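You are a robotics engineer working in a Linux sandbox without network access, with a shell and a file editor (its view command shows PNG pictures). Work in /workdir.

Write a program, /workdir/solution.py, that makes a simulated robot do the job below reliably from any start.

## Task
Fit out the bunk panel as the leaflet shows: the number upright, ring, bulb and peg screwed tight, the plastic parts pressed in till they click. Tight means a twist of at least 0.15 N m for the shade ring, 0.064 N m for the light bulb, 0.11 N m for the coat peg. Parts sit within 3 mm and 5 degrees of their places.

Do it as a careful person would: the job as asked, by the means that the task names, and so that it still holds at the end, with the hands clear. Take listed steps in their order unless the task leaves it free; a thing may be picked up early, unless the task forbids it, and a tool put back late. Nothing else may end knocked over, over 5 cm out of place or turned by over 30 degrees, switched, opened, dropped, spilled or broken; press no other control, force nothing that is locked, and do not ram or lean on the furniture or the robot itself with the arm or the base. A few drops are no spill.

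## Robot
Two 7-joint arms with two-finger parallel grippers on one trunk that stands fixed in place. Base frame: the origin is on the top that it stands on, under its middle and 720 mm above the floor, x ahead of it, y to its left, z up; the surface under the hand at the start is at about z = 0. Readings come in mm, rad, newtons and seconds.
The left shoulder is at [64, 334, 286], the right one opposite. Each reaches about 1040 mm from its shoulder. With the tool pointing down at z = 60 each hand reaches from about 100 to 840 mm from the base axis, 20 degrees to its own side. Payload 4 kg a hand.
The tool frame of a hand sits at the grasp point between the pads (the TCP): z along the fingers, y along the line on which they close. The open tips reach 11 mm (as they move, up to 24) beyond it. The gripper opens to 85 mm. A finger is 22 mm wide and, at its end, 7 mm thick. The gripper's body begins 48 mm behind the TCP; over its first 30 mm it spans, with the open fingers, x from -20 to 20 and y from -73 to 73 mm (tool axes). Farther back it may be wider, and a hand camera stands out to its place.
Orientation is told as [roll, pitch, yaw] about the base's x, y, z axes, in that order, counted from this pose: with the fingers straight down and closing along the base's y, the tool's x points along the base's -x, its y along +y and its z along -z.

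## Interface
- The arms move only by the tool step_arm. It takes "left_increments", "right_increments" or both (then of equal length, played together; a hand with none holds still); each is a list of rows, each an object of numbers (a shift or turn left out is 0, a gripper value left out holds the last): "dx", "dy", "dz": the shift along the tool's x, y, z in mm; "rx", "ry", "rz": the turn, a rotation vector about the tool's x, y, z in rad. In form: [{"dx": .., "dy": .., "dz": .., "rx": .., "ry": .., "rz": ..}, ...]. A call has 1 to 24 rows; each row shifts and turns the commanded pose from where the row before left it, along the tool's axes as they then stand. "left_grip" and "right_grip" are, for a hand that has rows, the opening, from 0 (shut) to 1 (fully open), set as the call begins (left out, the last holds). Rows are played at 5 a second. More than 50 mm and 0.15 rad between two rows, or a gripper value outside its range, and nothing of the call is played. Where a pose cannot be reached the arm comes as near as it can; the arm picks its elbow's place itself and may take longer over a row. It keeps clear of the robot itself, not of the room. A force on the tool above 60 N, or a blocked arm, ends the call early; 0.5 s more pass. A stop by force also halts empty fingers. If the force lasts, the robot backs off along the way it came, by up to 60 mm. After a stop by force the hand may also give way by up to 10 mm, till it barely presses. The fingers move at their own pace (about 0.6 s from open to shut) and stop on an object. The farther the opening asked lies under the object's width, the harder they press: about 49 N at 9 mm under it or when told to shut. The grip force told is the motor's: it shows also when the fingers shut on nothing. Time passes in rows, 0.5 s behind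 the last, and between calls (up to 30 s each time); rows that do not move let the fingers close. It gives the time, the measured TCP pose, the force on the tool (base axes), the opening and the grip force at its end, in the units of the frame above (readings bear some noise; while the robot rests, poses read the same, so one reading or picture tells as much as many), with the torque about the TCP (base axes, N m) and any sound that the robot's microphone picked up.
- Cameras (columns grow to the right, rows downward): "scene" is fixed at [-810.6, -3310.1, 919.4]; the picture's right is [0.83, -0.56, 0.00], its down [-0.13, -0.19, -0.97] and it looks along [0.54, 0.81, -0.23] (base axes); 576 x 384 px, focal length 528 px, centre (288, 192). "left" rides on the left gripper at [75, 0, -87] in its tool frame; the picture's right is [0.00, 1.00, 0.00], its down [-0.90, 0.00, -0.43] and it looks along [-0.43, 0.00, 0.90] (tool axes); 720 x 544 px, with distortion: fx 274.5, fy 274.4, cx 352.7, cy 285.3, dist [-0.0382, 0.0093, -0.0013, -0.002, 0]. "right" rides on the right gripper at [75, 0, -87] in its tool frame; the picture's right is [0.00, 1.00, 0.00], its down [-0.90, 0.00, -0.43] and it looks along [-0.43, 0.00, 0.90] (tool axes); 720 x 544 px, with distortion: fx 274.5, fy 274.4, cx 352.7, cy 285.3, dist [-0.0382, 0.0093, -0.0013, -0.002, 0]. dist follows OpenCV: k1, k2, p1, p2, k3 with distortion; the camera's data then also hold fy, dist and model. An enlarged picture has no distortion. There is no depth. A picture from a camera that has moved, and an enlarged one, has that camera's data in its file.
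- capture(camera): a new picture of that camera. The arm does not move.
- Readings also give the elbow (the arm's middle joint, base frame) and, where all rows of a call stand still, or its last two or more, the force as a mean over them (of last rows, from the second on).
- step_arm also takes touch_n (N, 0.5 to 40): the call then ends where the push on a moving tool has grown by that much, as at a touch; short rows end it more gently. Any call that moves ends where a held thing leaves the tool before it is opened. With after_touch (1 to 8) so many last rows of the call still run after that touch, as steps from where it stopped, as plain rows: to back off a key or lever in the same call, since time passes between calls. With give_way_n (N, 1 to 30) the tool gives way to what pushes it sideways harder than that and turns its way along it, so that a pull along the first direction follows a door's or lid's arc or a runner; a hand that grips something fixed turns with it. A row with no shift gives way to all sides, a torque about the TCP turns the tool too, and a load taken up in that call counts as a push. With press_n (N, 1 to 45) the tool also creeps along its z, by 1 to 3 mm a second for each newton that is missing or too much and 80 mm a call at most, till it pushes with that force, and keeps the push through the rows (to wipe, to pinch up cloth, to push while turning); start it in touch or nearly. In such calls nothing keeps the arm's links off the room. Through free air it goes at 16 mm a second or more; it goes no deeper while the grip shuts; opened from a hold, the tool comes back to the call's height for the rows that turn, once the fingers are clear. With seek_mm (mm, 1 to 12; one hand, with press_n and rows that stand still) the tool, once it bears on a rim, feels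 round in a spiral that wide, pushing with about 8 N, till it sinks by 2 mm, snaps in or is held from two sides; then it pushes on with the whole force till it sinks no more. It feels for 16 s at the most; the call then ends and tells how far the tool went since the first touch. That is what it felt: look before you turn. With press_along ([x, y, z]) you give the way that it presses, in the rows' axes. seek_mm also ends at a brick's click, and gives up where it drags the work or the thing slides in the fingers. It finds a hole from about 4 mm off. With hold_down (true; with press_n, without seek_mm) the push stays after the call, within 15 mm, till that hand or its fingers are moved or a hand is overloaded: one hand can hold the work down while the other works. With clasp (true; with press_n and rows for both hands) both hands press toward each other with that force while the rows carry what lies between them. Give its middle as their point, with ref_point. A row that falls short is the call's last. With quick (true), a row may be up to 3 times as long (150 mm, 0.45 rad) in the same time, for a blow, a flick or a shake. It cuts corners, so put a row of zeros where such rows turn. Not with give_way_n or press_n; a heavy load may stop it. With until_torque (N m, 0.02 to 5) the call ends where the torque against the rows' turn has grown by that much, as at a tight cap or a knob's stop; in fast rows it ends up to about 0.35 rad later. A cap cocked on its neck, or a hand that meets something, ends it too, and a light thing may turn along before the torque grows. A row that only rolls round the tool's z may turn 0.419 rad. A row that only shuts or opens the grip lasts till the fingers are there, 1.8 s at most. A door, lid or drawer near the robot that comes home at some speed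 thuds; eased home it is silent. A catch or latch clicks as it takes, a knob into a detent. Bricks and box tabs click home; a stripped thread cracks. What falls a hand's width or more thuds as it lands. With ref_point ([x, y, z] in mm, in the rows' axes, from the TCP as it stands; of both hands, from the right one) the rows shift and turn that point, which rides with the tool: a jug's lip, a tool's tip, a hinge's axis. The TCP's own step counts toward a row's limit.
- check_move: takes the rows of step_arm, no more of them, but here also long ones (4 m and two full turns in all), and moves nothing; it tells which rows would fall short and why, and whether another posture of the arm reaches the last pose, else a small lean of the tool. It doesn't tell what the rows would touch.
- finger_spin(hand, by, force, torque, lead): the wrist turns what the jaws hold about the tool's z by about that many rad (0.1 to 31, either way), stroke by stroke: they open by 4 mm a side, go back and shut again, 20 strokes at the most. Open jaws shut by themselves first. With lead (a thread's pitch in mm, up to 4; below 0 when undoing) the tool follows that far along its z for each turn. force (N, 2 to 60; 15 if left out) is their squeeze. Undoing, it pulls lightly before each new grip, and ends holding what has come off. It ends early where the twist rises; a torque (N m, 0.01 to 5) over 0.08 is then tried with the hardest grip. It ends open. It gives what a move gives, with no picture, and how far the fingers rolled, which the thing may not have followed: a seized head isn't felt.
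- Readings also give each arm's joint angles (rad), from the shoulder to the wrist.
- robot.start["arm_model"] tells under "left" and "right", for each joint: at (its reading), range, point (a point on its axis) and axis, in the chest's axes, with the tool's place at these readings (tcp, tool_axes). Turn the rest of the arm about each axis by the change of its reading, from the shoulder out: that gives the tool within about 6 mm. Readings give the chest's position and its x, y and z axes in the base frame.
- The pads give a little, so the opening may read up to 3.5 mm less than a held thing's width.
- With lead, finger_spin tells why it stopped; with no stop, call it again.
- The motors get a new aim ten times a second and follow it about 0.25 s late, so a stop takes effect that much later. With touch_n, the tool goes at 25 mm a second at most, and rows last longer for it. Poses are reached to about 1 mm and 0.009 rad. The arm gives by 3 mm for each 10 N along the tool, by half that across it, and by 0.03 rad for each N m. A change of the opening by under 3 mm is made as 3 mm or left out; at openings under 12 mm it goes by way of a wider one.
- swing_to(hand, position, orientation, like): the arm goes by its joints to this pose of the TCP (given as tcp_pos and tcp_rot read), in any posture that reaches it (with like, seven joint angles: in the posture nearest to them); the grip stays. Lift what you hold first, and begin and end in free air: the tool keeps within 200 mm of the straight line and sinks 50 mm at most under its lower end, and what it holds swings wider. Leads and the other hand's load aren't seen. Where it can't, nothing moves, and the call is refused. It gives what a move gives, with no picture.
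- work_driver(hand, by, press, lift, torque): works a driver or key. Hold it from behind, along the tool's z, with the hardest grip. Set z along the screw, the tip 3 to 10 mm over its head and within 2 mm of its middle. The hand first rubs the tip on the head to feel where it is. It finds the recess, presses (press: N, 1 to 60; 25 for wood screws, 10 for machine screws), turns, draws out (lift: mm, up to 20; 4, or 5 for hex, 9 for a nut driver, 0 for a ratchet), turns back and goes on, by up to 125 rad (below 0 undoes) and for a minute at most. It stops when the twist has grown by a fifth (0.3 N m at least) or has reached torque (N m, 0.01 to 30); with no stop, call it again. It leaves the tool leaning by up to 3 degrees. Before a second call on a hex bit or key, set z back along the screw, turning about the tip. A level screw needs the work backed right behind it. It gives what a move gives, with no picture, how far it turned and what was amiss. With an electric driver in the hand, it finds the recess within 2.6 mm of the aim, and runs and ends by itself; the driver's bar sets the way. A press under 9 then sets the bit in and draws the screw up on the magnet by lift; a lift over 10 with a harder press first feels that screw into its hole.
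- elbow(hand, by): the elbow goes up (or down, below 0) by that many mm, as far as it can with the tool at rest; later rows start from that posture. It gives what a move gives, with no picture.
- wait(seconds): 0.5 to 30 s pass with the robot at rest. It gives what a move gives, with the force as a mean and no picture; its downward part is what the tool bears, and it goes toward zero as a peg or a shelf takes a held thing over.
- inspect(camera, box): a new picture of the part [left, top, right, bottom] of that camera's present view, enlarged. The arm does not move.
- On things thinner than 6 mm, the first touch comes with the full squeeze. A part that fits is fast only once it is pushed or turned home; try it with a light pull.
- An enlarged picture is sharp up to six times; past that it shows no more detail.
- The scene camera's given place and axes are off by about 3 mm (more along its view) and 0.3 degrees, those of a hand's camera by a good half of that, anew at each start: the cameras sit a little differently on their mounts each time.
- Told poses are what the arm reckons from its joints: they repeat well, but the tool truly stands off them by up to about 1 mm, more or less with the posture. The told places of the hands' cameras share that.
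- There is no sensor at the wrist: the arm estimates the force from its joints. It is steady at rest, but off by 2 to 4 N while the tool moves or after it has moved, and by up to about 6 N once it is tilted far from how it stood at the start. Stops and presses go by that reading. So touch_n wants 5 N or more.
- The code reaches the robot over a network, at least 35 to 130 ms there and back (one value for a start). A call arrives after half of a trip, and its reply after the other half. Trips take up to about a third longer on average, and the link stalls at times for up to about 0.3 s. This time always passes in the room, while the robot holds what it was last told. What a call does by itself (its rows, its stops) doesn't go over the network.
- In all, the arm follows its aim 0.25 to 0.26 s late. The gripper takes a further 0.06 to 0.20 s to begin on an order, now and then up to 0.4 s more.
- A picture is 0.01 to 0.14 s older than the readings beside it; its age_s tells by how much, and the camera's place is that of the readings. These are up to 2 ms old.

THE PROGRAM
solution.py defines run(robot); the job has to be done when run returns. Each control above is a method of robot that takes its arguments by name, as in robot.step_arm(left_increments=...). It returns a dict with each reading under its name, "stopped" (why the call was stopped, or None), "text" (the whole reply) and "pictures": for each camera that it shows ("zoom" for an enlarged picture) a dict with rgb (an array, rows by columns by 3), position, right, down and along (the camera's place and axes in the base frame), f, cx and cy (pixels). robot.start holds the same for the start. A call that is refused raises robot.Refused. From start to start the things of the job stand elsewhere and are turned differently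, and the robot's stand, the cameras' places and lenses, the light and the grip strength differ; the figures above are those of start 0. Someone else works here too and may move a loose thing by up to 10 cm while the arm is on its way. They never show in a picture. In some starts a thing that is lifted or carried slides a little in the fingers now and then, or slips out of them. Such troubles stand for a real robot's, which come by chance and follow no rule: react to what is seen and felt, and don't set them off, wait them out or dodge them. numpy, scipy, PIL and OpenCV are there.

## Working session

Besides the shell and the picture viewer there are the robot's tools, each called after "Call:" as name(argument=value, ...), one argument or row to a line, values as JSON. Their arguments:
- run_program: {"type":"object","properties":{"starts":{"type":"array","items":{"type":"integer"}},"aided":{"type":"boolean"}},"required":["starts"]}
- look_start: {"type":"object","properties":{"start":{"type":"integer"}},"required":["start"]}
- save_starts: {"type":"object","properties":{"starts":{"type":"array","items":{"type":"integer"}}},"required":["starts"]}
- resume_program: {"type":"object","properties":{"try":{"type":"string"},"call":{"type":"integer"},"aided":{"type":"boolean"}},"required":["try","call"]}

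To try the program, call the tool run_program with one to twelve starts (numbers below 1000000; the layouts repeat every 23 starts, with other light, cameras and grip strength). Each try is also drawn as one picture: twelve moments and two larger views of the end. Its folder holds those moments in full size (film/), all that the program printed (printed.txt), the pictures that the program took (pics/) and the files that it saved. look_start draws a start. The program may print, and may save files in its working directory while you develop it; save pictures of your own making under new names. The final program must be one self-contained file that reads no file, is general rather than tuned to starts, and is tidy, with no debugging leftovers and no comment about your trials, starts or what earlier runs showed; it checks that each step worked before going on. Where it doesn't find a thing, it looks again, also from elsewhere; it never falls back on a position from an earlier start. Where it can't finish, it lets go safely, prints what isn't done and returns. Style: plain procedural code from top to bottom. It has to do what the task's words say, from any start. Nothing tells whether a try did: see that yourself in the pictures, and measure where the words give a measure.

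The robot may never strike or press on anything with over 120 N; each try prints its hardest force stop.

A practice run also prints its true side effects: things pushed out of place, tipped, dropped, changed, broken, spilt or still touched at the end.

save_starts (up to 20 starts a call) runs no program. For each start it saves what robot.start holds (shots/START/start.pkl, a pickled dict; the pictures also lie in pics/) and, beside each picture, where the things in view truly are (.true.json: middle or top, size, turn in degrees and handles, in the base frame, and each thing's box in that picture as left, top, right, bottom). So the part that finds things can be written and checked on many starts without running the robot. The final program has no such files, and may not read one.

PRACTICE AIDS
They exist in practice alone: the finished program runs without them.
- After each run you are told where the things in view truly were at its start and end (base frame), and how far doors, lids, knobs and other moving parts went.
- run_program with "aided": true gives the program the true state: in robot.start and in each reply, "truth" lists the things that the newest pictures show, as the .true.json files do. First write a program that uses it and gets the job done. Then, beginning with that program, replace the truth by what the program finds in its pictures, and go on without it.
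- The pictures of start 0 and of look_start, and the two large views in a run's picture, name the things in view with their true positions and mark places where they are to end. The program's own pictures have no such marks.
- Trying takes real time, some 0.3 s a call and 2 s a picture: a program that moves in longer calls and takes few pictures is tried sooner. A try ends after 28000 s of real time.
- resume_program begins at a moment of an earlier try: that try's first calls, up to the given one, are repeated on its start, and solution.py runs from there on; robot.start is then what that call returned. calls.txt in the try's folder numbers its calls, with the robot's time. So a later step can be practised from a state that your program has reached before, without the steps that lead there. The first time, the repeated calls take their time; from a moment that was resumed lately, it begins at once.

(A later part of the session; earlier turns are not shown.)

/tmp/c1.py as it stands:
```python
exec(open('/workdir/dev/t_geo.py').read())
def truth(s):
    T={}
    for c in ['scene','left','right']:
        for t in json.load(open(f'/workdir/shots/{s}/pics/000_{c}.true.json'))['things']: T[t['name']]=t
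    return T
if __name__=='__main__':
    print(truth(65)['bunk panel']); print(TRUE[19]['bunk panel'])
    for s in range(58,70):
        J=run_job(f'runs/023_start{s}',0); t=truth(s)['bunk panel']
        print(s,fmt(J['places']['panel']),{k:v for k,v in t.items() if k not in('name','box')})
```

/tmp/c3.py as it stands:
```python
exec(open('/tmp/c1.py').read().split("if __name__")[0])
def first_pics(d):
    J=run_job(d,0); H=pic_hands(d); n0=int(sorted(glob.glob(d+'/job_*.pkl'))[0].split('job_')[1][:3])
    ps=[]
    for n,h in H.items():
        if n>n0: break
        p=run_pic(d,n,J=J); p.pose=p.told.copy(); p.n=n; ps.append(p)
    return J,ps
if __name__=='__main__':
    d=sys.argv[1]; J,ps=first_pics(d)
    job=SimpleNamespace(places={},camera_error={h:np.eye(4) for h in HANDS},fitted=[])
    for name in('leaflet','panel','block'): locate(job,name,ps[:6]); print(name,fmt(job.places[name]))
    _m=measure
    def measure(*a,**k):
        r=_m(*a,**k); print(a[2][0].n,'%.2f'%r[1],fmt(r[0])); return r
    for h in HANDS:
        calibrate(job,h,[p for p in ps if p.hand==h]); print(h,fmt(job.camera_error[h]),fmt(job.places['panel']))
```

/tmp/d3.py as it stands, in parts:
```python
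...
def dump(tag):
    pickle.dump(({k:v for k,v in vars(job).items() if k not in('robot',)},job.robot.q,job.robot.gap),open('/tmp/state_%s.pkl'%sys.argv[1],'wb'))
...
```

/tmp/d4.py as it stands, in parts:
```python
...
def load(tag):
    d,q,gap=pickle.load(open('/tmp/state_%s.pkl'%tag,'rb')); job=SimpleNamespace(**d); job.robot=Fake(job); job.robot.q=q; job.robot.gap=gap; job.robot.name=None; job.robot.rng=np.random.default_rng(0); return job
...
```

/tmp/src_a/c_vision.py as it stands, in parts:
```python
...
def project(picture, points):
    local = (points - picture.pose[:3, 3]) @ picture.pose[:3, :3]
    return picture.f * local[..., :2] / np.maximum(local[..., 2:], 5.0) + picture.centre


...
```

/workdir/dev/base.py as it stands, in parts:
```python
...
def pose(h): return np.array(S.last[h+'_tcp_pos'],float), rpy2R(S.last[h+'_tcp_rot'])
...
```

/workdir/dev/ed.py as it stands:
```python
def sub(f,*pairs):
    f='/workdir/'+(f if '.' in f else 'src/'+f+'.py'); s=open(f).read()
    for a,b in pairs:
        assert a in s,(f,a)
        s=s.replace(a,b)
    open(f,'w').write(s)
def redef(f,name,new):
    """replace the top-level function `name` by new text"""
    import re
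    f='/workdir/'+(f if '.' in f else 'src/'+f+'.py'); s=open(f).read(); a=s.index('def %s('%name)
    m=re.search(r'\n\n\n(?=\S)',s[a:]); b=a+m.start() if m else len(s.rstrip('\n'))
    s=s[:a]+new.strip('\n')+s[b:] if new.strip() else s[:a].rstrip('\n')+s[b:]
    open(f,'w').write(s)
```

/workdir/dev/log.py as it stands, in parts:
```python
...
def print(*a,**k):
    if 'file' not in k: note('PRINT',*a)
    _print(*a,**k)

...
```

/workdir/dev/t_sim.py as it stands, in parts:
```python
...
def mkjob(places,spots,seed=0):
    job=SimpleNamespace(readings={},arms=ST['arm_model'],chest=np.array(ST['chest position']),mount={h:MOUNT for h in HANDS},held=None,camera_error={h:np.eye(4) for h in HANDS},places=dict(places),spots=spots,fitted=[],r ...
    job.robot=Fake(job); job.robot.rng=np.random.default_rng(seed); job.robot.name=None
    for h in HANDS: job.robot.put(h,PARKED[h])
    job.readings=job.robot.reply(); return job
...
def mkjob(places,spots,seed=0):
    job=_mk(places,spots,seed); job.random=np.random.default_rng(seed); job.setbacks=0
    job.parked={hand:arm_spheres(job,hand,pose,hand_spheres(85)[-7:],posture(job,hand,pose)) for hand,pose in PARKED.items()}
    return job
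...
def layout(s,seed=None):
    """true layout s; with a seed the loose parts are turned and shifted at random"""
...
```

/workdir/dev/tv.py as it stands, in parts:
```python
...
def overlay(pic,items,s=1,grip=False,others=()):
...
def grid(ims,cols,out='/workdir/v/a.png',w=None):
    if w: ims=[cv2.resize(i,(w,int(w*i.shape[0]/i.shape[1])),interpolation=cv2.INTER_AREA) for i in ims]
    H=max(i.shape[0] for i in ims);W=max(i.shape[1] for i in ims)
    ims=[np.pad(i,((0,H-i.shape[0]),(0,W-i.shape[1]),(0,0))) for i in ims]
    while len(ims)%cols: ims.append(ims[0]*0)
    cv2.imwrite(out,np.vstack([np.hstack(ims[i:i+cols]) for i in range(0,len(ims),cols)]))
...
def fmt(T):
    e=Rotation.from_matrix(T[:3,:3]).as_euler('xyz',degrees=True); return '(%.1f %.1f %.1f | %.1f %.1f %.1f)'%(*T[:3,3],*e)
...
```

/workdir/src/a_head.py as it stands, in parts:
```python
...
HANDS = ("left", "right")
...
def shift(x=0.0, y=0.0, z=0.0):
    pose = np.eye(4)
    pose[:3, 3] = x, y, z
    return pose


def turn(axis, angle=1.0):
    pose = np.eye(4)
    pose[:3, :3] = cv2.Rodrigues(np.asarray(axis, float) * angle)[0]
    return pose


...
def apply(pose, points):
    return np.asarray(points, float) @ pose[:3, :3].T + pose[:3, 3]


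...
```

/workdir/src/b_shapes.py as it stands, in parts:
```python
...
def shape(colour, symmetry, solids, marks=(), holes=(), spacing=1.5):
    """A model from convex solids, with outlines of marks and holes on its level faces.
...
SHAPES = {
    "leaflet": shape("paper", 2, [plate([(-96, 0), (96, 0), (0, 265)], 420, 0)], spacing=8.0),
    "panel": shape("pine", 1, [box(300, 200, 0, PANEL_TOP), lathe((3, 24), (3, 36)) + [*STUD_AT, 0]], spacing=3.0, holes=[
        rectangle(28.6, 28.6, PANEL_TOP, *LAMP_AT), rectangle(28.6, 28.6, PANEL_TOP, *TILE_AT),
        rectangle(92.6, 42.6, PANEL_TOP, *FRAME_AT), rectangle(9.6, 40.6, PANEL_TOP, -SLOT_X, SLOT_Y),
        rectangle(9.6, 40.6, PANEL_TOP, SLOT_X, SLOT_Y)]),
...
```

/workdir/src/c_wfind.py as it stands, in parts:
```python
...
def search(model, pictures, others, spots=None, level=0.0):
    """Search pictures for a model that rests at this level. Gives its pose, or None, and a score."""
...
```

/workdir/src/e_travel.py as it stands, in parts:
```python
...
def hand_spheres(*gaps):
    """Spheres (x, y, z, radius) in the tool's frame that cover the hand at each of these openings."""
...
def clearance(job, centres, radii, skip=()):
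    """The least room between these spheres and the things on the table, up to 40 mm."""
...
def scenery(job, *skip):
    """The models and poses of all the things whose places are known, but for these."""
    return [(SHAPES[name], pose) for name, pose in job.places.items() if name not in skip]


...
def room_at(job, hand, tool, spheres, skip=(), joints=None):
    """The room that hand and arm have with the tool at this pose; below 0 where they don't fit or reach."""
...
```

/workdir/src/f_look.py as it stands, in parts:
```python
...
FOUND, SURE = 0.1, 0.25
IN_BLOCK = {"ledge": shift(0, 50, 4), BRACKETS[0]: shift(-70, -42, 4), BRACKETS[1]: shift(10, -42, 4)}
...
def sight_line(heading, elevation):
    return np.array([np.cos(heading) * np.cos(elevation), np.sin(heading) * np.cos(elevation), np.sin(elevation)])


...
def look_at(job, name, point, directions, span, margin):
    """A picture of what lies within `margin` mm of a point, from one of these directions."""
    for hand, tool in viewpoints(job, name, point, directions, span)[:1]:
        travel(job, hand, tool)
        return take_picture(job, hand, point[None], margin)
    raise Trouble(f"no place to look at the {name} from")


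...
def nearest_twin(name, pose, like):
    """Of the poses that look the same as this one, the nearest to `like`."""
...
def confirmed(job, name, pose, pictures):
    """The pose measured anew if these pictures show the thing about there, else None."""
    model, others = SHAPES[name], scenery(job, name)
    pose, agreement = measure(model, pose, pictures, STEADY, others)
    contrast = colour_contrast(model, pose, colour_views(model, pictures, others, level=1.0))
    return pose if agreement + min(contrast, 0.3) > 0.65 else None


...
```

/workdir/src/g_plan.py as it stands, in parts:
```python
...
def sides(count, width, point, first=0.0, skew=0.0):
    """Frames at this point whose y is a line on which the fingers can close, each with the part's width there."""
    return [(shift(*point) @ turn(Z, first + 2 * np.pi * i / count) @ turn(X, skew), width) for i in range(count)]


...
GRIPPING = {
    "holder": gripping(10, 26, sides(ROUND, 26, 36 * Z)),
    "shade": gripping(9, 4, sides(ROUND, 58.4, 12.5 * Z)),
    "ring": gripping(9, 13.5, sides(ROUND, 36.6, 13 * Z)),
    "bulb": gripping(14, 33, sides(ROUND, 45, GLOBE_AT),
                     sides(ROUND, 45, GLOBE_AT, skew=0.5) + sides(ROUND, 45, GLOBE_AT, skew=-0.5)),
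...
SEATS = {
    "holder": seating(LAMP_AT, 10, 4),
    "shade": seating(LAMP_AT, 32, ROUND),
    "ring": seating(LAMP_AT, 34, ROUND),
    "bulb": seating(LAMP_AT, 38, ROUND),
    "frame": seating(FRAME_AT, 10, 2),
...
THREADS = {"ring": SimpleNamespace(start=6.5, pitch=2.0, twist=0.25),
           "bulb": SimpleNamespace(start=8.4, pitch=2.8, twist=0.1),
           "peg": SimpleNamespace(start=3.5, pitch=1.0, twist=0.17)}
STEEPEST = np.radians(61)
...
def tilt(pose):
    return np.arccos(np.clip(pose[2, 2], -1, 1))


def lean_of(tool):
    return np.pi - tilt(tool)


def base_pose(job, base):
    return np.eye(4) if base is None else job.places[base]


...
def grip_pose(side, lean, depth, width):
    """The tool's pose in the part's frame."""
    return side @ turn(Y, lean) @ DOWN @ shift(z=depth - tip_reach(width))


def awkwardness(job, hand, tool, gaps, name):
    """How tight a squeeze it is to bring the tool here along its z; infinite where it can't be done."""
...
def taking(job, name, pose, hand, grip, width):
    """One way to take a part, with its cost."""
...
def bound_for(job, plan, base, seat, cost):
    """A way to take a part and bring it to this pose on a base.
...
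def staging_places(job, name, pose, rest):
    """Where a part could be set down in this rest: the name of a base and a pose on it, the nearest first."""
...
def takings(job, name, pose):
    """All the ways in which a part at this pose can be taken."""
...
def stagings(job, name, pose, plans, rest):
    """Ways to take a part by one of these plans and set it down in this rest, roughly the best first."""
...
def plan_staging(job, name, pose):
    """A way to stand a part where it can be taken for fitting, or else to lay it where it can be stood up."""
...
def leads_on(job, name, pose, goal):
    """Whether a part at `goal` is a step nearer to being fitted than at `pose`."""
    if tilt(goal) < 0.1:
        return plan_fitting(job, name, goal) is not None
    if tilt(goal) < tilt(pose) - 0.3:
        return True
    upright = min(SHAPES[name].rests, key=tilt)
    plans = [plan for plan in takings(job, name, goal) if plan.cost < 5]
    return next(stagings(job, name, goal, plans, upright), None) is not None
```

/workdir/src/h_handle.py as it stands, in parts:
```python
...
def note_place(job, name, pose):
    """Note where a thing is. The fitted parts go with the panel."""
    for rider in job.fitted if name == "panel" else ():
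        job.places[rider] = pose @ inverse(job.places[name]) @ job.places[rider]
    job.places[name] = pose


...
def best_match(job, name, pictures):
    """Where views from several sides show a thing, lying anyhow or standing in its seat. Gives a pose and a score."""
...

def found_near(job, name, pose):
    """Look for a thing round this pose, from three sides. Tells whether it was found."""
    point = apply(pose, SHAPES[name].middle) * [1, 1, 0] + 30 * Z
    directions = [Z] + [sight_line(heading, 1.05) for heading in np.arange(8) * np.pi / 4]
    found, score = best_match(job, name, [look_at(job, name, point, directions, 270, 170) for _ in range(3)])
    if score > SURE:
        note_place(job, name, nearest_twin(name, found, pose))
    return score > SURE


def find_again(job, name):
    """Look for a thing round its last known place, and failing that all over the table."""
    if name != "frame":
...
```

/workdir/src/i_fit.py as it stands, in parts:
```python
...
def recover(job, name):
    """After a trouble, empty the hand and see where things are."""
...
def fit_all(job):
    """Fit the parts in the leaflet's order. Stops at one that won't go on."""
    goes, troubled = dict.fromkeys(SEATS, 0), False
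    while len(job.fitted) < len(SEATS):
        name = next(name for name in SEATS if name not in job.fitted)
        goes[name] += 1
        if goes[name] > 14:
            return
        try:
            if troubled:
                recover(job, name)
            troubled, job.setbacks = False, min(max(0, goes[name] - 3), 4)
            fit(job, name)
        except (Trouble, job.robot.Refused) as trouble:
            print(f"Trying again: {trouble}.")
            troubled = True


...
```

View /workdir/v/a.png

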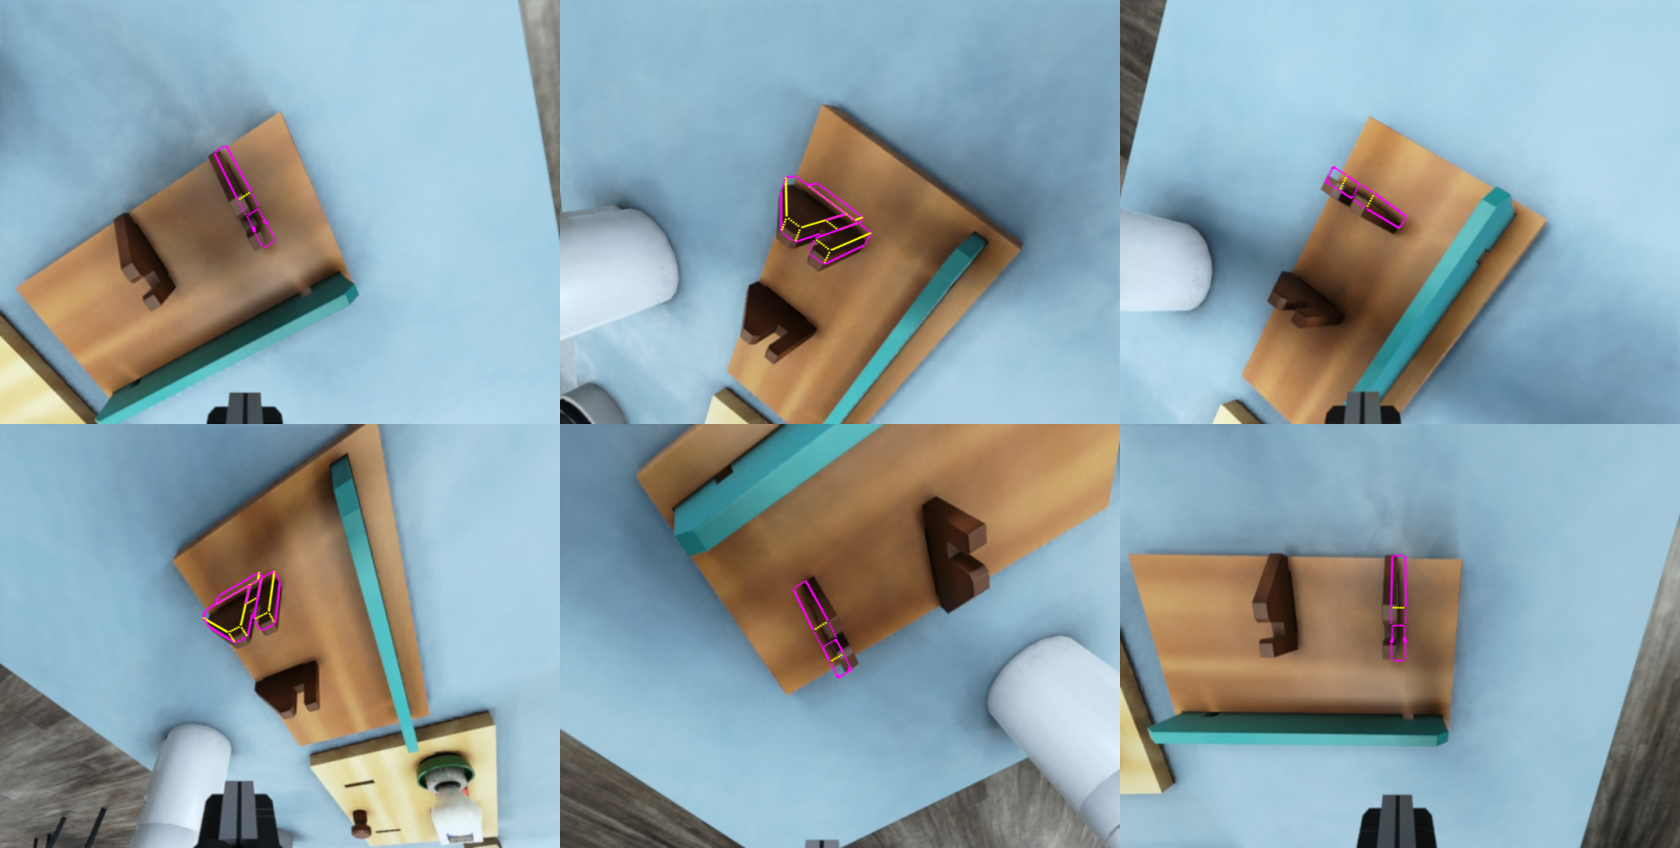

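```bash
cd /workdir; export OMP_NUM_THREADS=1; cat > /tmp/e.py <<'E'
exec(open('/workdir/dev/ed.py').read())
redef('h_handle','found_near','''def found_near(job, name, pose):
    """Look for a thing round this pose, from three sides. Tells whether it was found."""
    point = apply(pose, SHAPES[name].middle) * [1, 1, 0] + 30 * Z
    directions = [Z] + [sight_line(heading, 1.05) for heading in np.arange(8) * np.pi / 4]
    pictures = [look_at(job, name, point, directions, 270, 170) for _ in range(3)]
    found, score = best_match(job, name, pictures)
    in_slot = name in IN_BLOCK and tilt(found) < 0.2 and confirmed(job, name, found, pictures) is not None
    sure = in_slot or score > SURE - 0.025 * job.setbacks
    if sure:
        note_place(job, name, nearest_twin(name, found, pose))
    return sure
''')
sub('i_fit',('''        try:
            if troubled:
                recover(job, name)
            troubled, job.setbacks = False, min(max(0, goes[name] - 3), 4)
''','''        job.setbacks = min(max(0, goes[name] - 3), 4)
        try:
            if troubled:
                recover(job, name)
            troubled = False
'''))
E
python3 /tmp/e.py; cat dev/t_sim.py | head -80
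```

```text
"""kinematic dry run of the whole program with the vision stubbed"""
exec(open('/workdir/dev/tv.py').read())
np.set_printoptions(precision=2,suppress=True,linewidth=200)
ST=pickle.load(open('/workdir/shots/0/start.pkl','rb'))
class Refused(Exception): pass
class Fake:
    Refused=Refused
    def __init__(s,job): s.job=job; s.q={}; s.gap={h:85.0 for h in HANDS}; s.width=None; s.t=0; s.bad=[]; s.high=0; s.calls=0
    def put(s,h,T,gap=85.0): s.q[h]=posture(s.job,h,T); s.gap[h]=gap
    def reply(s,stopped=None,heard=None):
        r={'stopped':stopped,'heard':heard,'time':s.t}; s.calls+=1
        for h in HANDS:
            T=forward(s.job,h,s.q[h])[1]
            r.update({h+'_tcp_pos':T[:3,3],h+'_tcp_rot':Rotation.from_matrix((T@DOWN)[:3,:3]).as_euler('xyz'),h+'_joint angles':s.q[h],h+'_finger_gap':s.gap[h]})
        return r
    def check(s,h,q):
        job=s.job; T=forward(job,h,q)[1]
        r=room_at(job,h,T,hand_spheres(round(s.gap[h])),[s.name]+(['panel','frame'] if s.name in ('frame',*MODULES) else []),joints=q)
        if r<-1.5 and r!=-100: s.bad.append('hit%.0f(%s)'%(r//5*5,s.name))
        if job.held is not None and job.held.hand==h:
            s.high=max(s.high,apply(T@inverse(job.held.grip),SHAPES[job.held.name].corners)[:,2].min())
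    def step_arm(s,**k):
        h='left' if 'left_increments' in k else 'right'; rows=k[h+'_increments']; s.t+=0.7+0.2*len(rows)
        if h+'_grip' in k: s.gap[h]=max(k[h+'_grip']*85,s.width or 0)
        T=forward(s.job,h,s.q[h])[1]
        for row in rows:
            v=np.array([row.get(a,0.0) for a in ('dx','dy','dz','rx','ry','rz')])
            assert np.linalg.norm(v[:3])<=50 and np.linalg.norm(v[3:])<=0.15
            if not v.any(): continue
            T=T@nudge(v); q=follow(s.job,h,s.q[h],T)
            if q is None: s.bad.append('short(%s)'%s.name); break
            s.q[h]=q; s.check(h,q)
        return s.reply(heard='snap' if k.get('press_n',0)>=30 and (s.job.held is None or s.rng.random()<.5) else None)
    def swing_to(s,hand,position,orientation,like):
        s.t+=1+np.abs(np.array(like)-s.q[hand]).max()
        for q in np.linspace(s.q[hand],like,30): s.check(hand,q)
        s.q[hand]=np.array(like); return s.reply()
    def finger_spin(s,**k): s.t+=100; return {**s.reply('twist'),'fingers rolled':18}
    def elbow(s,hand,by):
        s.t+=2; q=follow(s.job,hand,s.q[hand],forward(s.job,hand,s.q[hand])[1],elbow_up=True)
        if q is not None: s.q[hand]=q
        return s.reply()
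def mkjob(places,spots,seed=0):
    job=SimpleNamespace(readings={},arms=ST['arm_model'],chest=np.array(ST['chest position']),mount={h:MOUNT for h in HANDS},held=None,camera_error={h:np.eye(4) for h in HANDS},places=dict(places),spots=spots,fitted=[],read=set(),fast=set(),doubted=set(),eyes=[],at_work=None)
    job.robot=Fake(job); job.robot.rng=np.random.default_rng(seed); job.robot.name=None
    for h in HANDS: job.robot.put(h,PARKED[h])
    job.readings=job.robot.reply(); return job
def from_pickle(f):
    J=pickle.load(open(f,'rb')); job=mkjob(J['places'],J['spots']); job.fitted=J['fitted']; job.read=J['read']; return job
_mk=mkjob
def mkjob(places,spots,seed=0):
    job=_mk(places,spots,seed); job.random=np.random.default_rng(seed); job.setbacks=0
    job.parked={hand:arm_spheres(job,hand,pose,hand_spheres(85)[-7:],posture(job,hand,pose)) for hand,pose in PARKED.items()}
    return job
# ---- stubs
def take_picture(job,hand,*a,**k): job.robot.t+=0.5; job.eyes.append((tool_pose(job,hand)@MOUNT)[:3,3]); return SimpleNamespace(pose=tool_pose(job,hand)@MOUNT)
def seen_again(job,name,pic): return True
def measure_held(job,pic): pass
def measure_base(job,*a): pass
def turned_by_number(p,pic): return p
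def turned_by_plug(p,pic): return p
def turned_by_face(p,pic): return p
def find_again(job,name):
    for _ in range(3): look_at(job,name,job.places[name][:3,3]*[1,1,0]+30*Z,[Z]+[sight_line(h,1.05) for h in np.arange(8)*np.pi/4],270,170)
def check_seated(job,name,hand):
    job.places[name]=job.places['panel']@SEATS[name][0]; job.fitted.append(name)
_lower=lower
def lower(job,length):
    n=job.held.name; z=held_pose(job)[2,3]-length
    if job.going is not None:
        floor=job.going[2,3]+(9.5 if n==MODULES[0] and job.going[2,3]>10 and job.going[2,2]>.9 and ('frame' in job.read or job.robot.rng.random()<.5) else 0)
        length-=max(0,floor-z)
    _lower(job,length)
_line_up=line_up
def line_up(job,*a):
    job.going=_line_up(job,*a); return job.going
_take=take
def take(job,name,plan):
    job.robot.width=plan.width; job.robot.name=name; _take(job,name,plan); job.robot.width=None
    job.trace.append('%s%s%.0f/%.0f'%(name[:3],plan.hand[0].upper(),np.degrees(lean_of(job.held.origin@plan.grip)),np.degrees(lean_of(base_pose(job,plan.base)@plan.seat@plan.grip))))
```

```bash
cd /workdir; export OMP_NUM_THREADS=1; sed -n 80,140p dev/t_sim.py; sed -i "s/h+'_finger_gap':s.gap\[h\]})/h+'_finger_gap':s.gap[h],h+'_grip_force':40})/; s/^def turned_by_plug(p,pic): return p/&\ndef leaning_in_stand(job,p,pic): return p/" dev/t_sim.py; (timeout 500 python3 dev/t_sim.py 0 1 2 3 4 5 6 7 8 9 10 11 > /tmp/s1.txt 2>&1 & timeout 500 python3 dev/t_sim.py 12 13 14 15 16 17 18 19 20 21 22 > /tmp/s2.txt 2>&1; wait); cat /tmp/s1.txt /tmp/s2.txt | cut -c1-260
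```

```text
    job.trace.append('%s%s%.0f/%.0f'%(name[:3],plan.hand[0].upper(),np.degrees(lean_of(job.held.origin@plan.grip)),np.degrees(lean_of(base_pose(job,plan.base)@plan.seat@plan.grip))))
_fly=fly
def fly(job,hand,goal,height,margin=18,detours=0):
    r=_fly(job,hand,goal,height,margin,detours)
    if r and (job.held is not None or detours): job.robot.bad.append(('LADEN%s'%job.held.name[:3] if job.held else '')+('rrt%d'%margin if detours else 'fly%d'%height))
    return r
_creep=creep
def creep(job,hand,goal,margin=14):
    q=joints_now(job,hand); r=_creep(job,hand,goal,margin)
    if not r and job.held and '-v' in sys.argv:
        sp=carried_spheres(job,hand); p=low_way(job,hand,goal,sp,margin); why='noway'
        if p is not None:
            j=q
            for i,T in enumerate(p):
                j2=follow(job,hand,j,T)
                if j2 is None or room_at(job,hand,T,sp,joints=j2)<7: why='%s at %d/%d %s %s'%('limit' if j2 is None else 'room %.0f'%room_at(job,hand,T,sp,joints=j2),i,len(p),j,T[:3,3].round()); break
                j=j2; u=follow(job,hand,j,T,elbow_up=True) if abs(j[2])>.4 else None; j=j if u is None else u
        sys.stdout.write('   %s %s -> %s %s\n'%(job.held.name,q,posture(job,hand,goal,q),why))
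    return r
def layout(s,seed=None):
    """true layout s; with a seed the loose parts are turned and shifted at random"""
    rng=np.random.default_rng(seed or 0); T=TRUE[s]; pl={}
    full=pickle.load(open('/workdir/dev/layouts.pkl','rb'))[s]
    for k,p in full.items(): pl[k]=p
    tmp=SimpleNamespace(places=pl)
    if seed:
        for k in SEATS:
            if k in IN_BLOCK: continue
            m=SHAPES[k]; old=pl.pop(k); c=apply(old,m.middle)*[1,1,0]
            for _ in range(50):
                p=shift(*(c+np.r_[rng.uniform(-70,70,2),0]))@turn(Z,rng.uniform(0,6.28))@shift(*-c)@old
                if k in MODULES and rng.random()<.5: p=p@END_FOR_END
                pts=apply(p,m.edges[::6,0])
                if on_table(pts) and clearance(tmp,pts,np.zeros(len(pts)))>18 and apply(p,m.middle)[0]>20: break
            else: p=old
            pl[k]=p
    spots=[(x,y) for x in range(160,560,60) for y in range(-600,601,60) if clearance(tmp,np.array([[x,y,5.]]),np.array([50.]))>0]
    return pl,spots
def dry(pl,spots,seed=0,tag=''):
    job=mkjob(pl,spots,seed); job.trace=[]; t=time.time(); msgs=[]
    globals()['print']=lambda *a,**k: msgs.append(a[0].replace('Trying again: ',''))
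    try: fit_all(job); finish(job)
    finally: del globals()['print']
    from collections import Counter
    print(tag,'cpu %.0f sim %.0f high %.0f takes %d'%(time.time()-t,job.robot.t,job.robot.high,len(job.trace)),dict(Counter(job.robot.bad)),dict(Counter(msgs[:-1])),msgs[-1][:26],flush=True)
    return job
if __name__=='__main__' and 't_sim' in sys.argv[0]:
    for a in [a for a in sys.argv[1:] if a!='-v']:
        s,_,seed=a.partition(':'); job=dry(*layout(int(s),int(seed or 0)),seed=int(seed or 0)+int(s),tag=a)
0 cpu 27 sim 992 high 78 takes 16 {} {'the ring met something.': 14} Not fitted: ring, bulb, fr
1 cpu 23 sim 1140 high 96 takes 16 {} {'the ring met something.': 14} Not fitted: ring, bulb, fr
2 cpu 27 sim 920 high 203 takes 17 {'rrt18': 1} {'the ring met something.': 13} Not fitted: ring, bulb, fr
3 cpu 23 sim 873 high 78 takes 16 {} {'the ring met something.': 14} Not fitted: ring, bulb, fr
4 cpu 28 sim 929 high 251 takes 16 {} {'the ring met something.': 13} Not fitted: ring, bulb, fr
5 cpu 25 sim 913 high 78 takes 16 {} {'the ring met something.': 14} Not fitted: ring, bulb, fr
6 cpu 24 sim 816 high 78 takes 16 {} {'the ring met something.': 13} Not fitted: ring, bulb, fr
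7 cpu 20 sim 763 high 91 takes 16 {} {'the ring met something.': 13} Not fitted: ring, bulb, fr
8 cpu 31 sim 881 high 88 takes 16 {} {'the ring met something.': 14} Not fitted: ring, bulb, fr
9 cpu 31 sim 959 high 78 takes 16 {} {'the ring met something.': 14} Not fitted: ring, bulb, fr
10 cpu 34 sim 1048 high 78 takes 17 {} {'the ring met something.': 14} Not fitted: ring, bulb, fr
11 cpu 22 sim 885 high 78 takes 16 {} {'the ring met something.': 14} Not fitted: ring, bulb, fr
12 cpu 25 sim 882 high 261 takes 17 {'hit-5(holder)': 1, 'hit-10(holder)': 3} {'the ring met something.': 14} Not fitted: ring, bulb, fr
13 cpu 31 sim 1088 high 78 takes 17 {} {'the ring met something.': 14} Not fitted: ring, bulb, fr
Traceback (most recent call last):
  File "/workdir/dev/t_sim.py", line 129, in <module>
    s,_,seed=a.partition(':'); job=dry(*layout(int(s),int(seed or 0)),seed=int(seed or 0)+int(s),tag=a)
                                        ~~~~~~^^^^^^^^^^^^^^^^^^^^^^^
  File "/workdir/dev/t_sim.py", line 103, in layout
    full=pickle.load(open('/workdir/dev/layouts.pkl','rb'))[s]
         ~~~~~~~~~~~~~~~~~~~~~~~~~~~~~~~~~~~~~~~~~~~~~~~~~~^^^
KeyError: 14
```

```bash
cd /workdir; export OMP_NUM_THREADS=1; grep -n "in_slot\|job.setbacks = " src/*.py; python3 - <<'E'
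import pickle
print(sorted(pickle.load(open('/workdir/dev/layouts.pkl','rb'))))
s=open('/workdir/dev/t_sim.py').read()
old="        length-=max(0,floor-z)\n"
new="        if n in THREADS and job.going[2,3]>20 and job.going[2,2]>.9: floor+=THREADS[n].start\n"+old
if 'floor+=THREADS' not in s: s=s.replace(old,new)
open('/workdir/dev/t_sim.py','w').write(s)
E
grep -l "layouts.pkl" dev/*.py /tmp/*.py
```

```text
src/h_handle.py:67:    in_slot = name in IN_BLOCK and tilt(found) < 0.2 and confirmed(job, name, found, pictures) is not None
src/h_handle.py:68:    sure = in_slot or score > SURE - 0.025 * job.setbacks
src/i_fit.py:181:        job.setbacks = min(max(0, goes[name] - 3), 4)
[0, 1, 2, 3, 4, 5, 6, 7, 8, 9, 10, 11, 12, 13, 15, 18, 19, 21, 22]
dev/t_sim.py
/tmp/lay.py
```

```bash
cd /workdir; export OMP_NUM_THREADS=1; cat /tmp/lay.py; (timeout 560 python3 dev/t_sim.py 0 1 2 3 4 5 6 7 8 9 > /tmp/s1.txt 2>&1 & timeout 560 python3 dev/t_sim.py 10 11 12 13 15 18 19 21 22 > /tmp/s2.txt 2>&1; wait); cat /tmp/s1.txt /tmp/s2.txt | cut -c1-260
```

```text
exec(open('/workdir/dev/tv.py').read())
out=pickle.load(open('/workdir/dev/layouts.pkl','rb'))
for s in (35,36,38,41,42,44,45):
    p=pickle.load(open(f'/tmp/found{s}.pkl','rb'))
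    b=p['block']
    T=TRUE[s%23]
    ref=[t for k,t in T.items() if k=='phone ledge']
    if np.cos(heading_of(b)+np.pi/2)<0: b=b@turn(Z,np.pi)
    p['block']=b
    for k,v in IN_BLOCK.items(): p[k]=b@v
    p['shade']=shift(*p['shade'][:2,3])
    out[s%23]=p; print(s,[k for k in SHAPES if k not in p], ref and (ref[0]['centre'],p['ledge'][:2,3].round()))
pickle.dump(out,open('/workdir/dev/layouts.pkl','wb'))
0 cpu 29 sim 1065 high 97 takes 23 {} {} All parts are fitted.
1 cpu 41 sim 1207 high 99 takes 25 {'rrt18': 4} {} All parts are fitted.
2 cpu 46 sim 1169 high 313 takes 25 {'rrt18': 4, 'LADENpegfly340': 1, 'LADENpegfly220': 1, 'LADENtilrrt12': 1} {} All parts are fitted.
3 cpu 25 sim 1035 high 133 takes 20 {'rrt18': 1} {} All parts are fitted.
4 cpu 34 sim 1189 high 99 takes 24 {'rrt18': 1} {} All parts are fitted.
5 cpu 113 sim 937 high 118 takes 17 {} {'no way to take the peg.': 14} Not fitted: peg, tile, lef
6 cpu 26 sim 1044 high 97 takes 22 {'rrt18': 2, 'LADENorafly70': 1} {} All parts are fitted.
7 cpu 34 sim 1076 high 131 takes 23 {'hit-10(blue module)': 1} {} All parts are fitted.
8 cpu 42 sim 1122 high 139 takes 25 {'LADENbulfly170': 1, 'rrt18': 2} {} All parts are fitted.
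9 cpu 50 sim 1123 high 98 takes 22 {'rrt18': 3} {} All parts are fitted.
10 cpu 42 sim 1083 high 97 takes 23 {'rrt18': 1} {} All parts are fitted.
11 cpu 26 sim 952 high 97 takes 18 {'rrt18': 3} {} All parts are fitted.
12 cpu 38 sim 1152 high 261 takes 26 {'hit-5(holder)': 1, 'hit-10(holder)': 3, 'rrt18': 2} {} All parts are fitted.
13 cpu 28 sim 1113 high 474 takes 23 {'rrt18': 2, 'LADENblurrt18': 1} {} All parts are fitted.
15 cpu 33 sim 1146 high 95 takes 24 {'rrt18': 1} {} All parts are fitted.
18 cpu 25 sim 1055 high 126 takes 21 {'rrt18': 1} {} All parts are fitted.
19 cpu 31 sim 1143 high 277 takes 24 {'rrt18': 1} {} All parts are fitted.
21 cpu 30 sim 1138 high 97 takes 24 {'rrt18': 4} {} All parts are fitted.
22 cpu 27 sim 1024 high 125 takes 20 {'rrt18': 4} {} All parts are fitted.
```

```bash
cd /workdir; export OMP_NUM_THREADS=1; cat > /tmp/k2.py <<'E'
import sys; sys.argv=['x']
exec(open('/workdir/dev/t_sim.py').read())
pl,spots=layout(5,0)
for k,v in pl.items(): print(k,fmt(v))
for n in list(SEATS)[:9]:
    pl[n]=pl['panel']@SEATS[n][0]
job=mkjob(pl,spots); name='peg'; pose=pl[name]
print('takings',len(takings(job,name,pose)))
how=GRIPPING[name]
for hand in HANDS:
  print(hand,'take',[round(taking(job,name,pose,hand,grip_pose(side,0,side[2,3]-how.tips,w),w).cost,1) for side,w in how.sides])
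  for lab,P in (('take',pose),('seat',pl['panel']@SEATS[name][0])):
    print(lab,[round(room_at(job,hand,P@grip_pose(side,0,side[2,3]-how.tips,w),hand_spheres(30,39),[name])) for side,w in how.sides])
E
python3 /tmp/k2.py
```

```text
leaflet (577.3 144.7 0.3 | -0.1 -0.2 -94.9)
panel (339.5 214.6 0.0 | 0.0 0.0 -90.6)
block (323.0 547.6 0.1 | 0.0 -0.1 -85.3)
ledge (371.4 551.6 4.0 | -0.3 -0.1 -84.7)
left bracket (275.6 614.1 3.9 | 0.0 0.0 -85.5)
right bracket (281.8 534.1 3.0 | 0.0 -0.0 -85.5)
cover (70.2 -159.4 0.2 | -0.2 0.3 -34.6)
frame (118.8 86.3 0.3 | -0.2 -0.2 65.5)
shade (356.6 -99.6 -0.5 | 0.1 0.0 -4.8)
tile (342.1 -305.1 -0.2 | 0.0 0.0 24.5)
holder (263.0 -306.9 -0.6 | -0.0 -0.0 23.4)
orange module (280.4 -78.6 11.7 | -77.3 90.0 17.0)
blue module (115.7 -82.1 12.1 | 99.5 89.9 -159.6)
black module (196.2 -111.5 11.8 | -158.3 90.0 -18.3)
stand (374.5 -6.4 -0.1 | 0.0 0.1 0.3)
bulb (318.4 -217.7 5.3 | 0.0 70.9 31.0)
ring (435.4 735.3 -0.3 | -0.0 -0.0 -2.7)
peg (117.2 563.9 39.7 | -180.0 0.0 170.4)
takings 37
left take [inf, inf, inf, inf, inf, inf, inf, inf, inf, inf, inf, inf, inf, inf, inf, inf, inf, inf, inf, inf, inf, inf, inf, inf]
take [-100, -100, -100, -100, -100, -100, -100, -100, -100, -100, -100, -100, -100, -100, -100, -100, -100, -100, -100, -100, -100, -100, -100, -100]
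seat [-100, -100, -100, -100, -100, -100, -100, -100, -100, -100, -100, -100, -100, -100, -100, -100, -100, -100, -100, -100, -100, -100, -100, -100]
right take [inf, inf, inf, inf, inf, inf, inf, inf, inf, inf, inf, inf, inf, inf, inf, inf, inf, inf, inf, inf, inf, inf, inf, inf]
take [-100, -100, -100, -100, -100, -100, -100, -100, -100, -100, -100, -100, -100, -100, -100, -100, -100, -100, -100, -100, -100, -100, -100, -100]
seat [12, 12, 12, 12, 12, 12, 12, 12, 12, 12, -100, -100, -100, 12, 12, 12, 12, 12, 12, 12, 12, 12, 12, 12]
```

```bash
cd /workdir; export OMP_NUM_THREADS=1; cat > /tmp/k2.py <<'E'
import sys; sys.argv=['x']
exec(open('/workdir/dev/t_sim.py').read())
pl,spots=layout(5,0)
for n in list(SEATS)[:9]:
    pl[n]=pl['panel']@SEATS[n][0]
job=mkjob(pl,spots); name='peg'; pose=pl[name]
plans=takings(job,name,pose)
print([(p.hand[0],round(np.degrees(lean_of(pose@p.grip))),round(p.cost,1)) for p in plans])
for rest in SHAPES[name].rests:
    ways=list(islice(stagings(job,name,pose,plans,rest),900))
    print('rest tilt %.0f'%np.degrees(tilt(rest)),len(ways),[ (round(w.cost,1),round(np.degrees(lean_of(w.seat@w.grip))),w.seat[:2,3].round()) for w in sorted(ways,key=lambda w:w.cost)[:5]])
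print(len(spots))
t=time.time(); r=plan_staging(job,name,pose); print(r and fmt(r.seat),time.time()-t)
E
python3 /tmp/k2.py; grep -l "start5$\|start28$\|start51$" /dev/null; ls -d runs/*start5 runs/*start28 runs/*start51 2>/dev/null; python3 dev/lg.py 021_start51 | grep -i "approach peg\|plan_staging peg" | cut -c1-220
```

```text
[('l', 30, np.float64(4.0)), ('l', 30, np.float64(4.2)), ('l', 30, np.float64(3.9)), ('l', 15, np.float64(3.4)), ('l', 15, np.float64(4.0)), ('l', 30, np.float64(3.8)), ('l', 15, np.float64(3.3)), ('l', 15, np.float64(3.9)), ('l', 30, np.float64(3.6)), ('l', 15, np.float64(3.2)), ('l', 15, np.float64(3.8)), ('l', 30, np.float64(3.6)), ('l', 15, np.float64(3.1)), ('l', 15, np.float64(3.7)), ('l', 30, np.float64(3.6)), ('l', 15, np.float64(3.1)), ('l', 15, np.float64(3.7)), ('l', 30, np.float64(3.5)), ('l', 15, np.float64(3.0)), ('l', 15, np.float64(3.6)), ('l', 30, np.float64(3.6)), ('l', 15, np.float64(3.1)), ('l', 15, np.float64(3.7)), ('l', 30, np.float64(3.6)), ('l', 15, np.float64(3.1)), ('l', 15, np.float64(3.7)), ('l', 30, np.float64(4.1)), ('l', 15, np.float64(3.2)), ('l', 15, np.float64(3.8)), ('l', 15, np.float64(3.3)), ('l', 15, np.float64(3.9)), ('l', 15, np.float64(3.4)), ('l', 15, np.float64(4.0)), ('l', 30, np.float64(4.2)), ('l', 30, np.float64(4.0)), ('l', 30, np.float64(4.1)), ('l', 30, np.float64(4.1))]
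rest tilt 0 0 []
rest tilt 82 0 []
rest tilt 180 900 [(np.float64(4.1), 15, array([160., 480.])), (np.float64(4.1), 15, array([160., 480.])), (np.float64(4.1), 15, array([160., 480.])), (np.float64(4.1), 15, array([160., 480.])), (np.float64(4.1), 15, array([160., 480.]))]
58
None 5.2810094356536865
runs/021_start51
```

```bash
cd /workdir; export OMP_NUM_THREADS=1; cat > /tmp/e.py <<'E'
exec(open('/workdir/dev/ed.py').read())
sub('g_plan',('''    upright = min(SHAPES[name].rests, key=tilt)
    plans = [plan for plan in takings(job, name, goal) if plan.cost < 5]
    return next(stagings(job, name, goal, plans, upright), None) is not None
''','''    plans = [plan for plan in takings(job, name, goal) if plan.cost < 5]
    return any(next(stagings(job, name, goal, plans, rest), None)
               for rest in SHAPES[name].rests if tilt(rest) < tilt(goal) - 0.3)
'''))
E
python3 /tmp/e.py; python3 /tmp/k2.py | tail -1; cat > /tmp/lay2.py <<'E'
exec(open('/workdir/dev/tv.py').read())
out=pickle.load(open('/workdir/dev/layouts.pkl','rb'))
for d in sorted(glob.glob('/workdir/runs/023_start*')):
    s=int(d.split('start')[1])%23
    if s in out: continue
    f=sorted(glob.glob(d+'/job_*_holder.pkl'))[0]; p=pickle.load(open(f,'rb'))['places']
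    print(s,f,[k for k in SHAPES if k not in p]); out[s]=p
pickle.dump(out,open('/workdir/dev/layouts.pkl','wb')); print(sorted(out))
E
python3 /tmp/lay2.py; (timeout 560 python3 dev/t_sim.py 5 14 16 17 20 > /tmp/s1.txt 2>&1 & timeout 560 python3 dev/t_sim.py 19:1 1:2 4:3 5:1 > /tmp/s2.txt 2>&1; wait); cat /tmp/s1.txt /tmp/s2.txt | cut -c1-260
```

```text
None 5.21146297454834
14 /workdir/runs/023_start60/job_036_holder.pkl []
16 /workdir/runs/023_start62/job_039_holder.pkl []
17 /workdir/runs/023_start63/job_040_holder.pkl []
20 /workdir/runs/023_start66/job_038_holder.pkl []
[0, 1, 2, 3, 4, 5, 6, 7, 8, 9, 10, 11, 12, 13, 14, 15, 16, 17, 18, 19, 20, 21, 22]
5 cpu 140 sim 937 high 118 takes 17 {} {'no way to take the peg.': 14} Not fitted: peg, tile, lef
14 cpu 44 sim 1196 high 253 takes 25 {'rrt18': 1, 'LADENblafly280': 1} {} All parts are fitted.
16 cpu 37 sim 1125 high 97 takes 22 {'rrt18': 1} {} All parts are fitted.
17 cpu 46 sim 1230 high 97 takes 26 {'rrt18': 5} {} All parts are fitted.
20 cpu 47 sim 1122 high 97 takes 24 {'rrt18': 1} {} All parts are fitted.
19:1 cpu 20 sim 499 high 75 takes 6 {'rrt18': 13} {'no way to take the frame.': 14} Not fitted: frame, orange 
1:2 cpu 32 sim 737 high 89 takes 11 {'rrt18': 2} {'no way to take the black module.': 14} Not fitted: black module, 
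4:3 cpu 44 sim 925 high 78 takes 17 {'rrt18': 2} {'no way to take the cover.': 14} Not fitted: cover, peg, ti
5:1 cpu 130 sim 818 high 77 takes 14 {'rrt18': 2, 'LADENcovfly100': 1} {'no way to take the peg.': 14} Not fitted: peg, tile, lef
```

```bash
cd /workdir; export OMP_NUM_THREADS=1; cat > /tmp/e.py <<'E'
exec(open('/workdir/dev/ed.py').read())
redef('g_plan','stagings','''def placing_of(name, goal):
    """A key that is the same for poses of a part that look about alike."""
    return tuple(np.rint(np.r_[goal[:2, 3] / 10, goal[:2, 2] * 5, goal[:2, 0] * 5 * (SHAPES[name].symmetry < 4)]))


def stagings(job, name, pose, plans, rest, ruled_out=()):
    """Ways to take a part by one of these plans and set it down in this rest, roughly the best first."""
    turns = SHAPES[name].symmetry if tilt(rest) > 0.1 else 1
    twins = [turn(Z, 2 * np.pi * i / turns) for i in range(turns)]
    options = [(plan.cost + lean_of(rest @ twin @ plan.grip) ** 2 + 3 * abs((rest @ twin @ plan.grip)[2, 1]), plan, twin)
               for plan in plans for twin in twins if lean_of(rest @ twin @ plan.grip) < STEEPEST]
    places = staging_places(job, name, pose, rest)
    ways = [(cost + k / 60, i, k) for i, (cost, _, _) in enumerate(options) for k in range(len(places))]
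    for cost, i, k in sorted(ways)[:50000]:
        (_, plan, twin), (base, seat) = options[i], places[k]
        goal = base_pose(job, base) @ seat @ twin
        if placing_of(name, goal) not in ruled_out:
            cost += awkwardness(job, plan.hand, goal @ plan.grip, (plan.width, plan.width + 18), name)
            if cost < np.inf:
                yield bound_for(job, plan, base, seat @ twin, cost)
''')
redef('g_plan','plan_staging','''def plan_staging(job, name, pose):
    """A way to stand a part where it can be taken for fitting, or else to lay it where it can be stood up."""
    plans = takings(job, name, pose)
    for rest in sorted((rest for rest in SHAPES[name].rests if tilt(rest) < tilt(pose) + 0.3), key=tilt):
        ruled_out = set()
        ways = stagings(job, name, pose, plans, rest, ruled_out)
        for _ in range(12):
            for plan in sorted(islice(ways, 300), key=lambda plan: plan.cost):
                goal = base_pose(job, plan.base) @ plan.seat
                if placing_of(name, goal) not in ruled_out and len(ruled_out) < 30 and leads_on(job, name, pose, goal):
                    return plan
                ruled_out.add(placing_of(name, goal))
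            if len(ruled_out) >= 30:
                break
    return None
''')
E
python3 /tmp/e.py; python3 /tmp/k2.py | tail -1
cat > /tmp/k3.py <<'E'
import sys; sys.argv=['x']
exec(open('/workdir/dev/t_sim.py').read())
for s,seed,name in ((19,1,'frame'),(1,2,'black module'),(4,3,'cover')):
    pl,spots=layout(s,seed)
    for n in list(SEATS)[:list(SEATS).index(name)]: pl[n]=pl['panel']@SEATS[n][0]
    job=mkjob(pl,spots); pose=pl[name]; m=SHAPES[name]
    pts=apply(pose,m.edges[::6,0])
    near={k:round(clearance(SimpleNamespace(places={k:v}),pts,np.zeros(len(pts)))) for k,v in pl.items() if k!=name}
    print(s,name,fmt(pose),'takings',len(takings(job,name,pose)),'fixtures',round(clearance(SimpleNamespace(places={}),pts,np.zeros(len(pts)))),{k:v for k,v in near.items() if v<40 and v<round(clearance(SimpleNamespace(places={}),pts,np.zeros(len(pts))))})
E
python3 /tmp/k3.py
```

```text
None 14.900159358978271
19 frame (24.0 -227.1 0.1 | 0.1 0.4 175.2) takings 0 fixtures 25 {}
1 black module (101.9 23.7 12.7 | -44.1 89.9 174.7) takings 0 fixtures 20 {}
4 cover (165.7 -340.0 0.7 | -0.0 0.0 -102.9) takings 0 fixtures 28 {}
```

```bash
cd /workdir; export OMP_NUM_THREADS=1; cat >> /tmp/k2.py <<'E'
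lyrest=[r for r in SHAPES[name].rests if 1<tilt(r)<2][0]
for sp in spots[::4]:
    g=shift(*sp)@[r for r in SHAPES[name].rests if tilt(r)>3][0]
    P=takings(job,name,g)
    if P: print(sp,len(P),'maxlean %.0f'%np.degrees(max(lean_of(g@p.grip) for p in P)),'mincost steep',min([round(p.cost,1) for p in P if lean_of(g@p.grip)>0.6],default=None), next(stagings(job,name,g,P,lyrest),None) is not None)
    else: print(sp,0)
E
sed -i 's/^t=time.time(); r=plan_staging.*//' /tmp/k2.py; python3 /tmp/k2.py | tail -15; python3 dev/lg.py 021_start51 -v | grep -i "peg" | cut -c1-220 | head -20
```

```text
(160, -600) 126 maxlean 30 mincost steep None False
(160, -360) 13 maxlean 30 mincost steep None False
(160, 300) 31 maxlean 30 mincost steep None False
(220, -600) 137 maxlean 30 mincost steep None False
(220, -240) 144 maxlean 30 mincost steep None False
(280, -540) 134 maxlean 30 mincost steep None False
(340, -540) 151 maxlean 30 mincost steep None False
(400, -540) 174 maxlean 30 mincost steep None False
(460, -600) 185 maxlean 30 mincost steep None False
(460, -360) 188 maxlean 30 mincost steep None False
(460, -120) 178 maxlean 30 mincost steep None False
(460, 600) 172 maxlean 30 mincost steep None False
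(520, -420) 186 maxlean 30 mincost steep None False
(520, -180) 246 maxlean 30 mincost steep None False
(520, 540) 177 maxlean 30 mincost steep None False
282  PRINT Not fitted: blue module,black module,cover,peg,tile,left bracket,right bracket,ledge.
```

```bash
cd /workdir; export OMP_NUM_THREADS=1; grep -m1 "^   peg" runs/021_start51/log.txt; for d in runs/021_* runs/023_*; do echo -n "$(basename $d): "; grep -A18 "first_look" $d/log.txt | grep "^   " | awk '{n=$0; gsub(/.*\| /,"",n); gsub(/\).*/,"",n); split(n,a," "); if (a[1]>10||a[1]<-10||a[2]>10||a[2]<-10) printf "%s[%d,%d] ", $1,a[1],a[2]}'; echo; done
```

```text
   peg (117.2 563.9 39.7 | -180.0 0.0 170.4)
021_start46: orange[-16,90] blue[72,90] black[22,89] bulb[0,71] peg[0,81] 
021_start47: orange[7,89] blue[-29,89] black[-44,89] bulb[0,71] peg[0,81] 
021_start48: orange[158,89] blue[38,89] black[72,90] bulb[0,71] peg[0,81] 
021_start49: orange[-53,89] blue[-83,90] black[40,90] bulb[0,70] peg[0,82] 
021_start50: orange[-112,89] blue[139,90] black[-19,89] bulb[0,70] peg[0,82] 
021_start51: orange[-77,90] blue[99,89] black[-158,90] bulb[0,70] peg[-180,0] 
021_start52: orange[-4,90] black[71,90] bulb[0,70] peg[0,82] 
021_start53: orange[159,89] blue[101,90] black[109,90] bulb[0,71] peg[0,81] 
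021_start54: orange[-76,90] blue[-44,89] black[-121,90] bulb[0,70] peg[0,82] 
021_start55: orange[-95,90] blue[133,90] black[128,89] bulb[0,71] peg[0,81] 
021_start56: orange[92,89] blue[44,90] black[-79,89] bulb[0,71] peg[0,81] 
021_start57: orange[-106,89] blue[-172,90] bulb[0,70] peg[0,82] 
023_start58: orange[-133,90] blue[67,90] black[54,89] bulb[0,70] peg[0,81] 
023_start59: blue[122,90] black[134,90] peg[0,81] 
023_start60: orange[-52,89] blue[-98,89] black[157,89] bulb[-180,82] peg[0,82] 
023_start61: orange[20,90] blue[-131,90] black[-79,90] bulb[0,71] peg[0,81] 
023_start62: orange[6,89] blue[111,90] black[-116,90] bulb[0,71] peg[0,82] 
023_start63: orange[-29,90] blue[-120,90] black[15,89] bulb[0,70] peg[0,81] 
023_start64: orange[18,90] blue[165,90] black[15,90] bulb[-180,82] peg[0,81] 
023_start65: orange[-38,90] blue[162,89] bulb[0,71] peg[0,82] 
023_start66: orange[-136,90] blue[-21,90] black[83,90] bulb[0,70] peg[0,81] 
023_start67: orange[106,89] blue[-178,89] black[105,90] bulb[0,70] peg[0,82] 
023_start68: orange[54,89] blue[-134,90] black[119,89] peg[0,82] 
023_start69: orange[-44,90] blue[-79,90] black[44,90] bulb[0,71] peg[0,81] 
```

```bash
cd /workdir; export OMP_NUM_THREADS=1; cat > /tmp/k4.py <<'E'
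exec(open('/tmp/c3.py').read().split("if __name__=='__main__':\n    d=")[0])
print(TRUE[5].get('coat peg'), TRUE[0].get('coat peg'))
d='runs/021_start51'
J,ps=first_pics(d); ims=[]
P=J['places']['peg']; c=apply(P,SHAPES['peg'].middle)
for p in ps:
    u=project(p,c[None])[0]
    if np.all(u>20) and np.all(u<np.array(p.rgb.shape[1::-1])-20):
        im=overlay(p,[(SHAPES['peg'],P)],s=6); raw=overlay(p,[],s=6); x,y=(u*6).astype(int)
        ims+=[raw[max(0,y-170):y+170,max(0,x-170):x+170],im[max(0,y-170):y+170,max(0,x-170):x+170]]
grid(ims,4)
job=SimpleNamespace(**J)
print(search(SHAPES['peg'],ps,scenery(job,'peg')))
E
python3 /tmp/k4.py
```

```text
{'name': 'coat peg', 'centre': [113.0, 561.0, 14.0], 'size': [30.0, 30.0, 40.0], 'yaw': -154.0, 'tilt': 80, 'foot_top_z': [-5.0, 32.0]} {'name': 'coat peg', 'centre': [447.0, 141.0, 14.0], 'size': [30.0, 30.0, 40.0], 'yaw': -174.0, 'tilt': 80, 'foot_top_z': [-5.0, 32.0]}
(array([[ -0.97,  -0.22,   0.  , 117.56],
       [ -0.22,   0.97,  -0.  , 562.59],
       [  0.  ,  -0.  ,  -1.  ,  39.71],
       [  0.  ,   0.  ,   0.  ,   1.  ]]), np.float64(0.2933221813398331))
```

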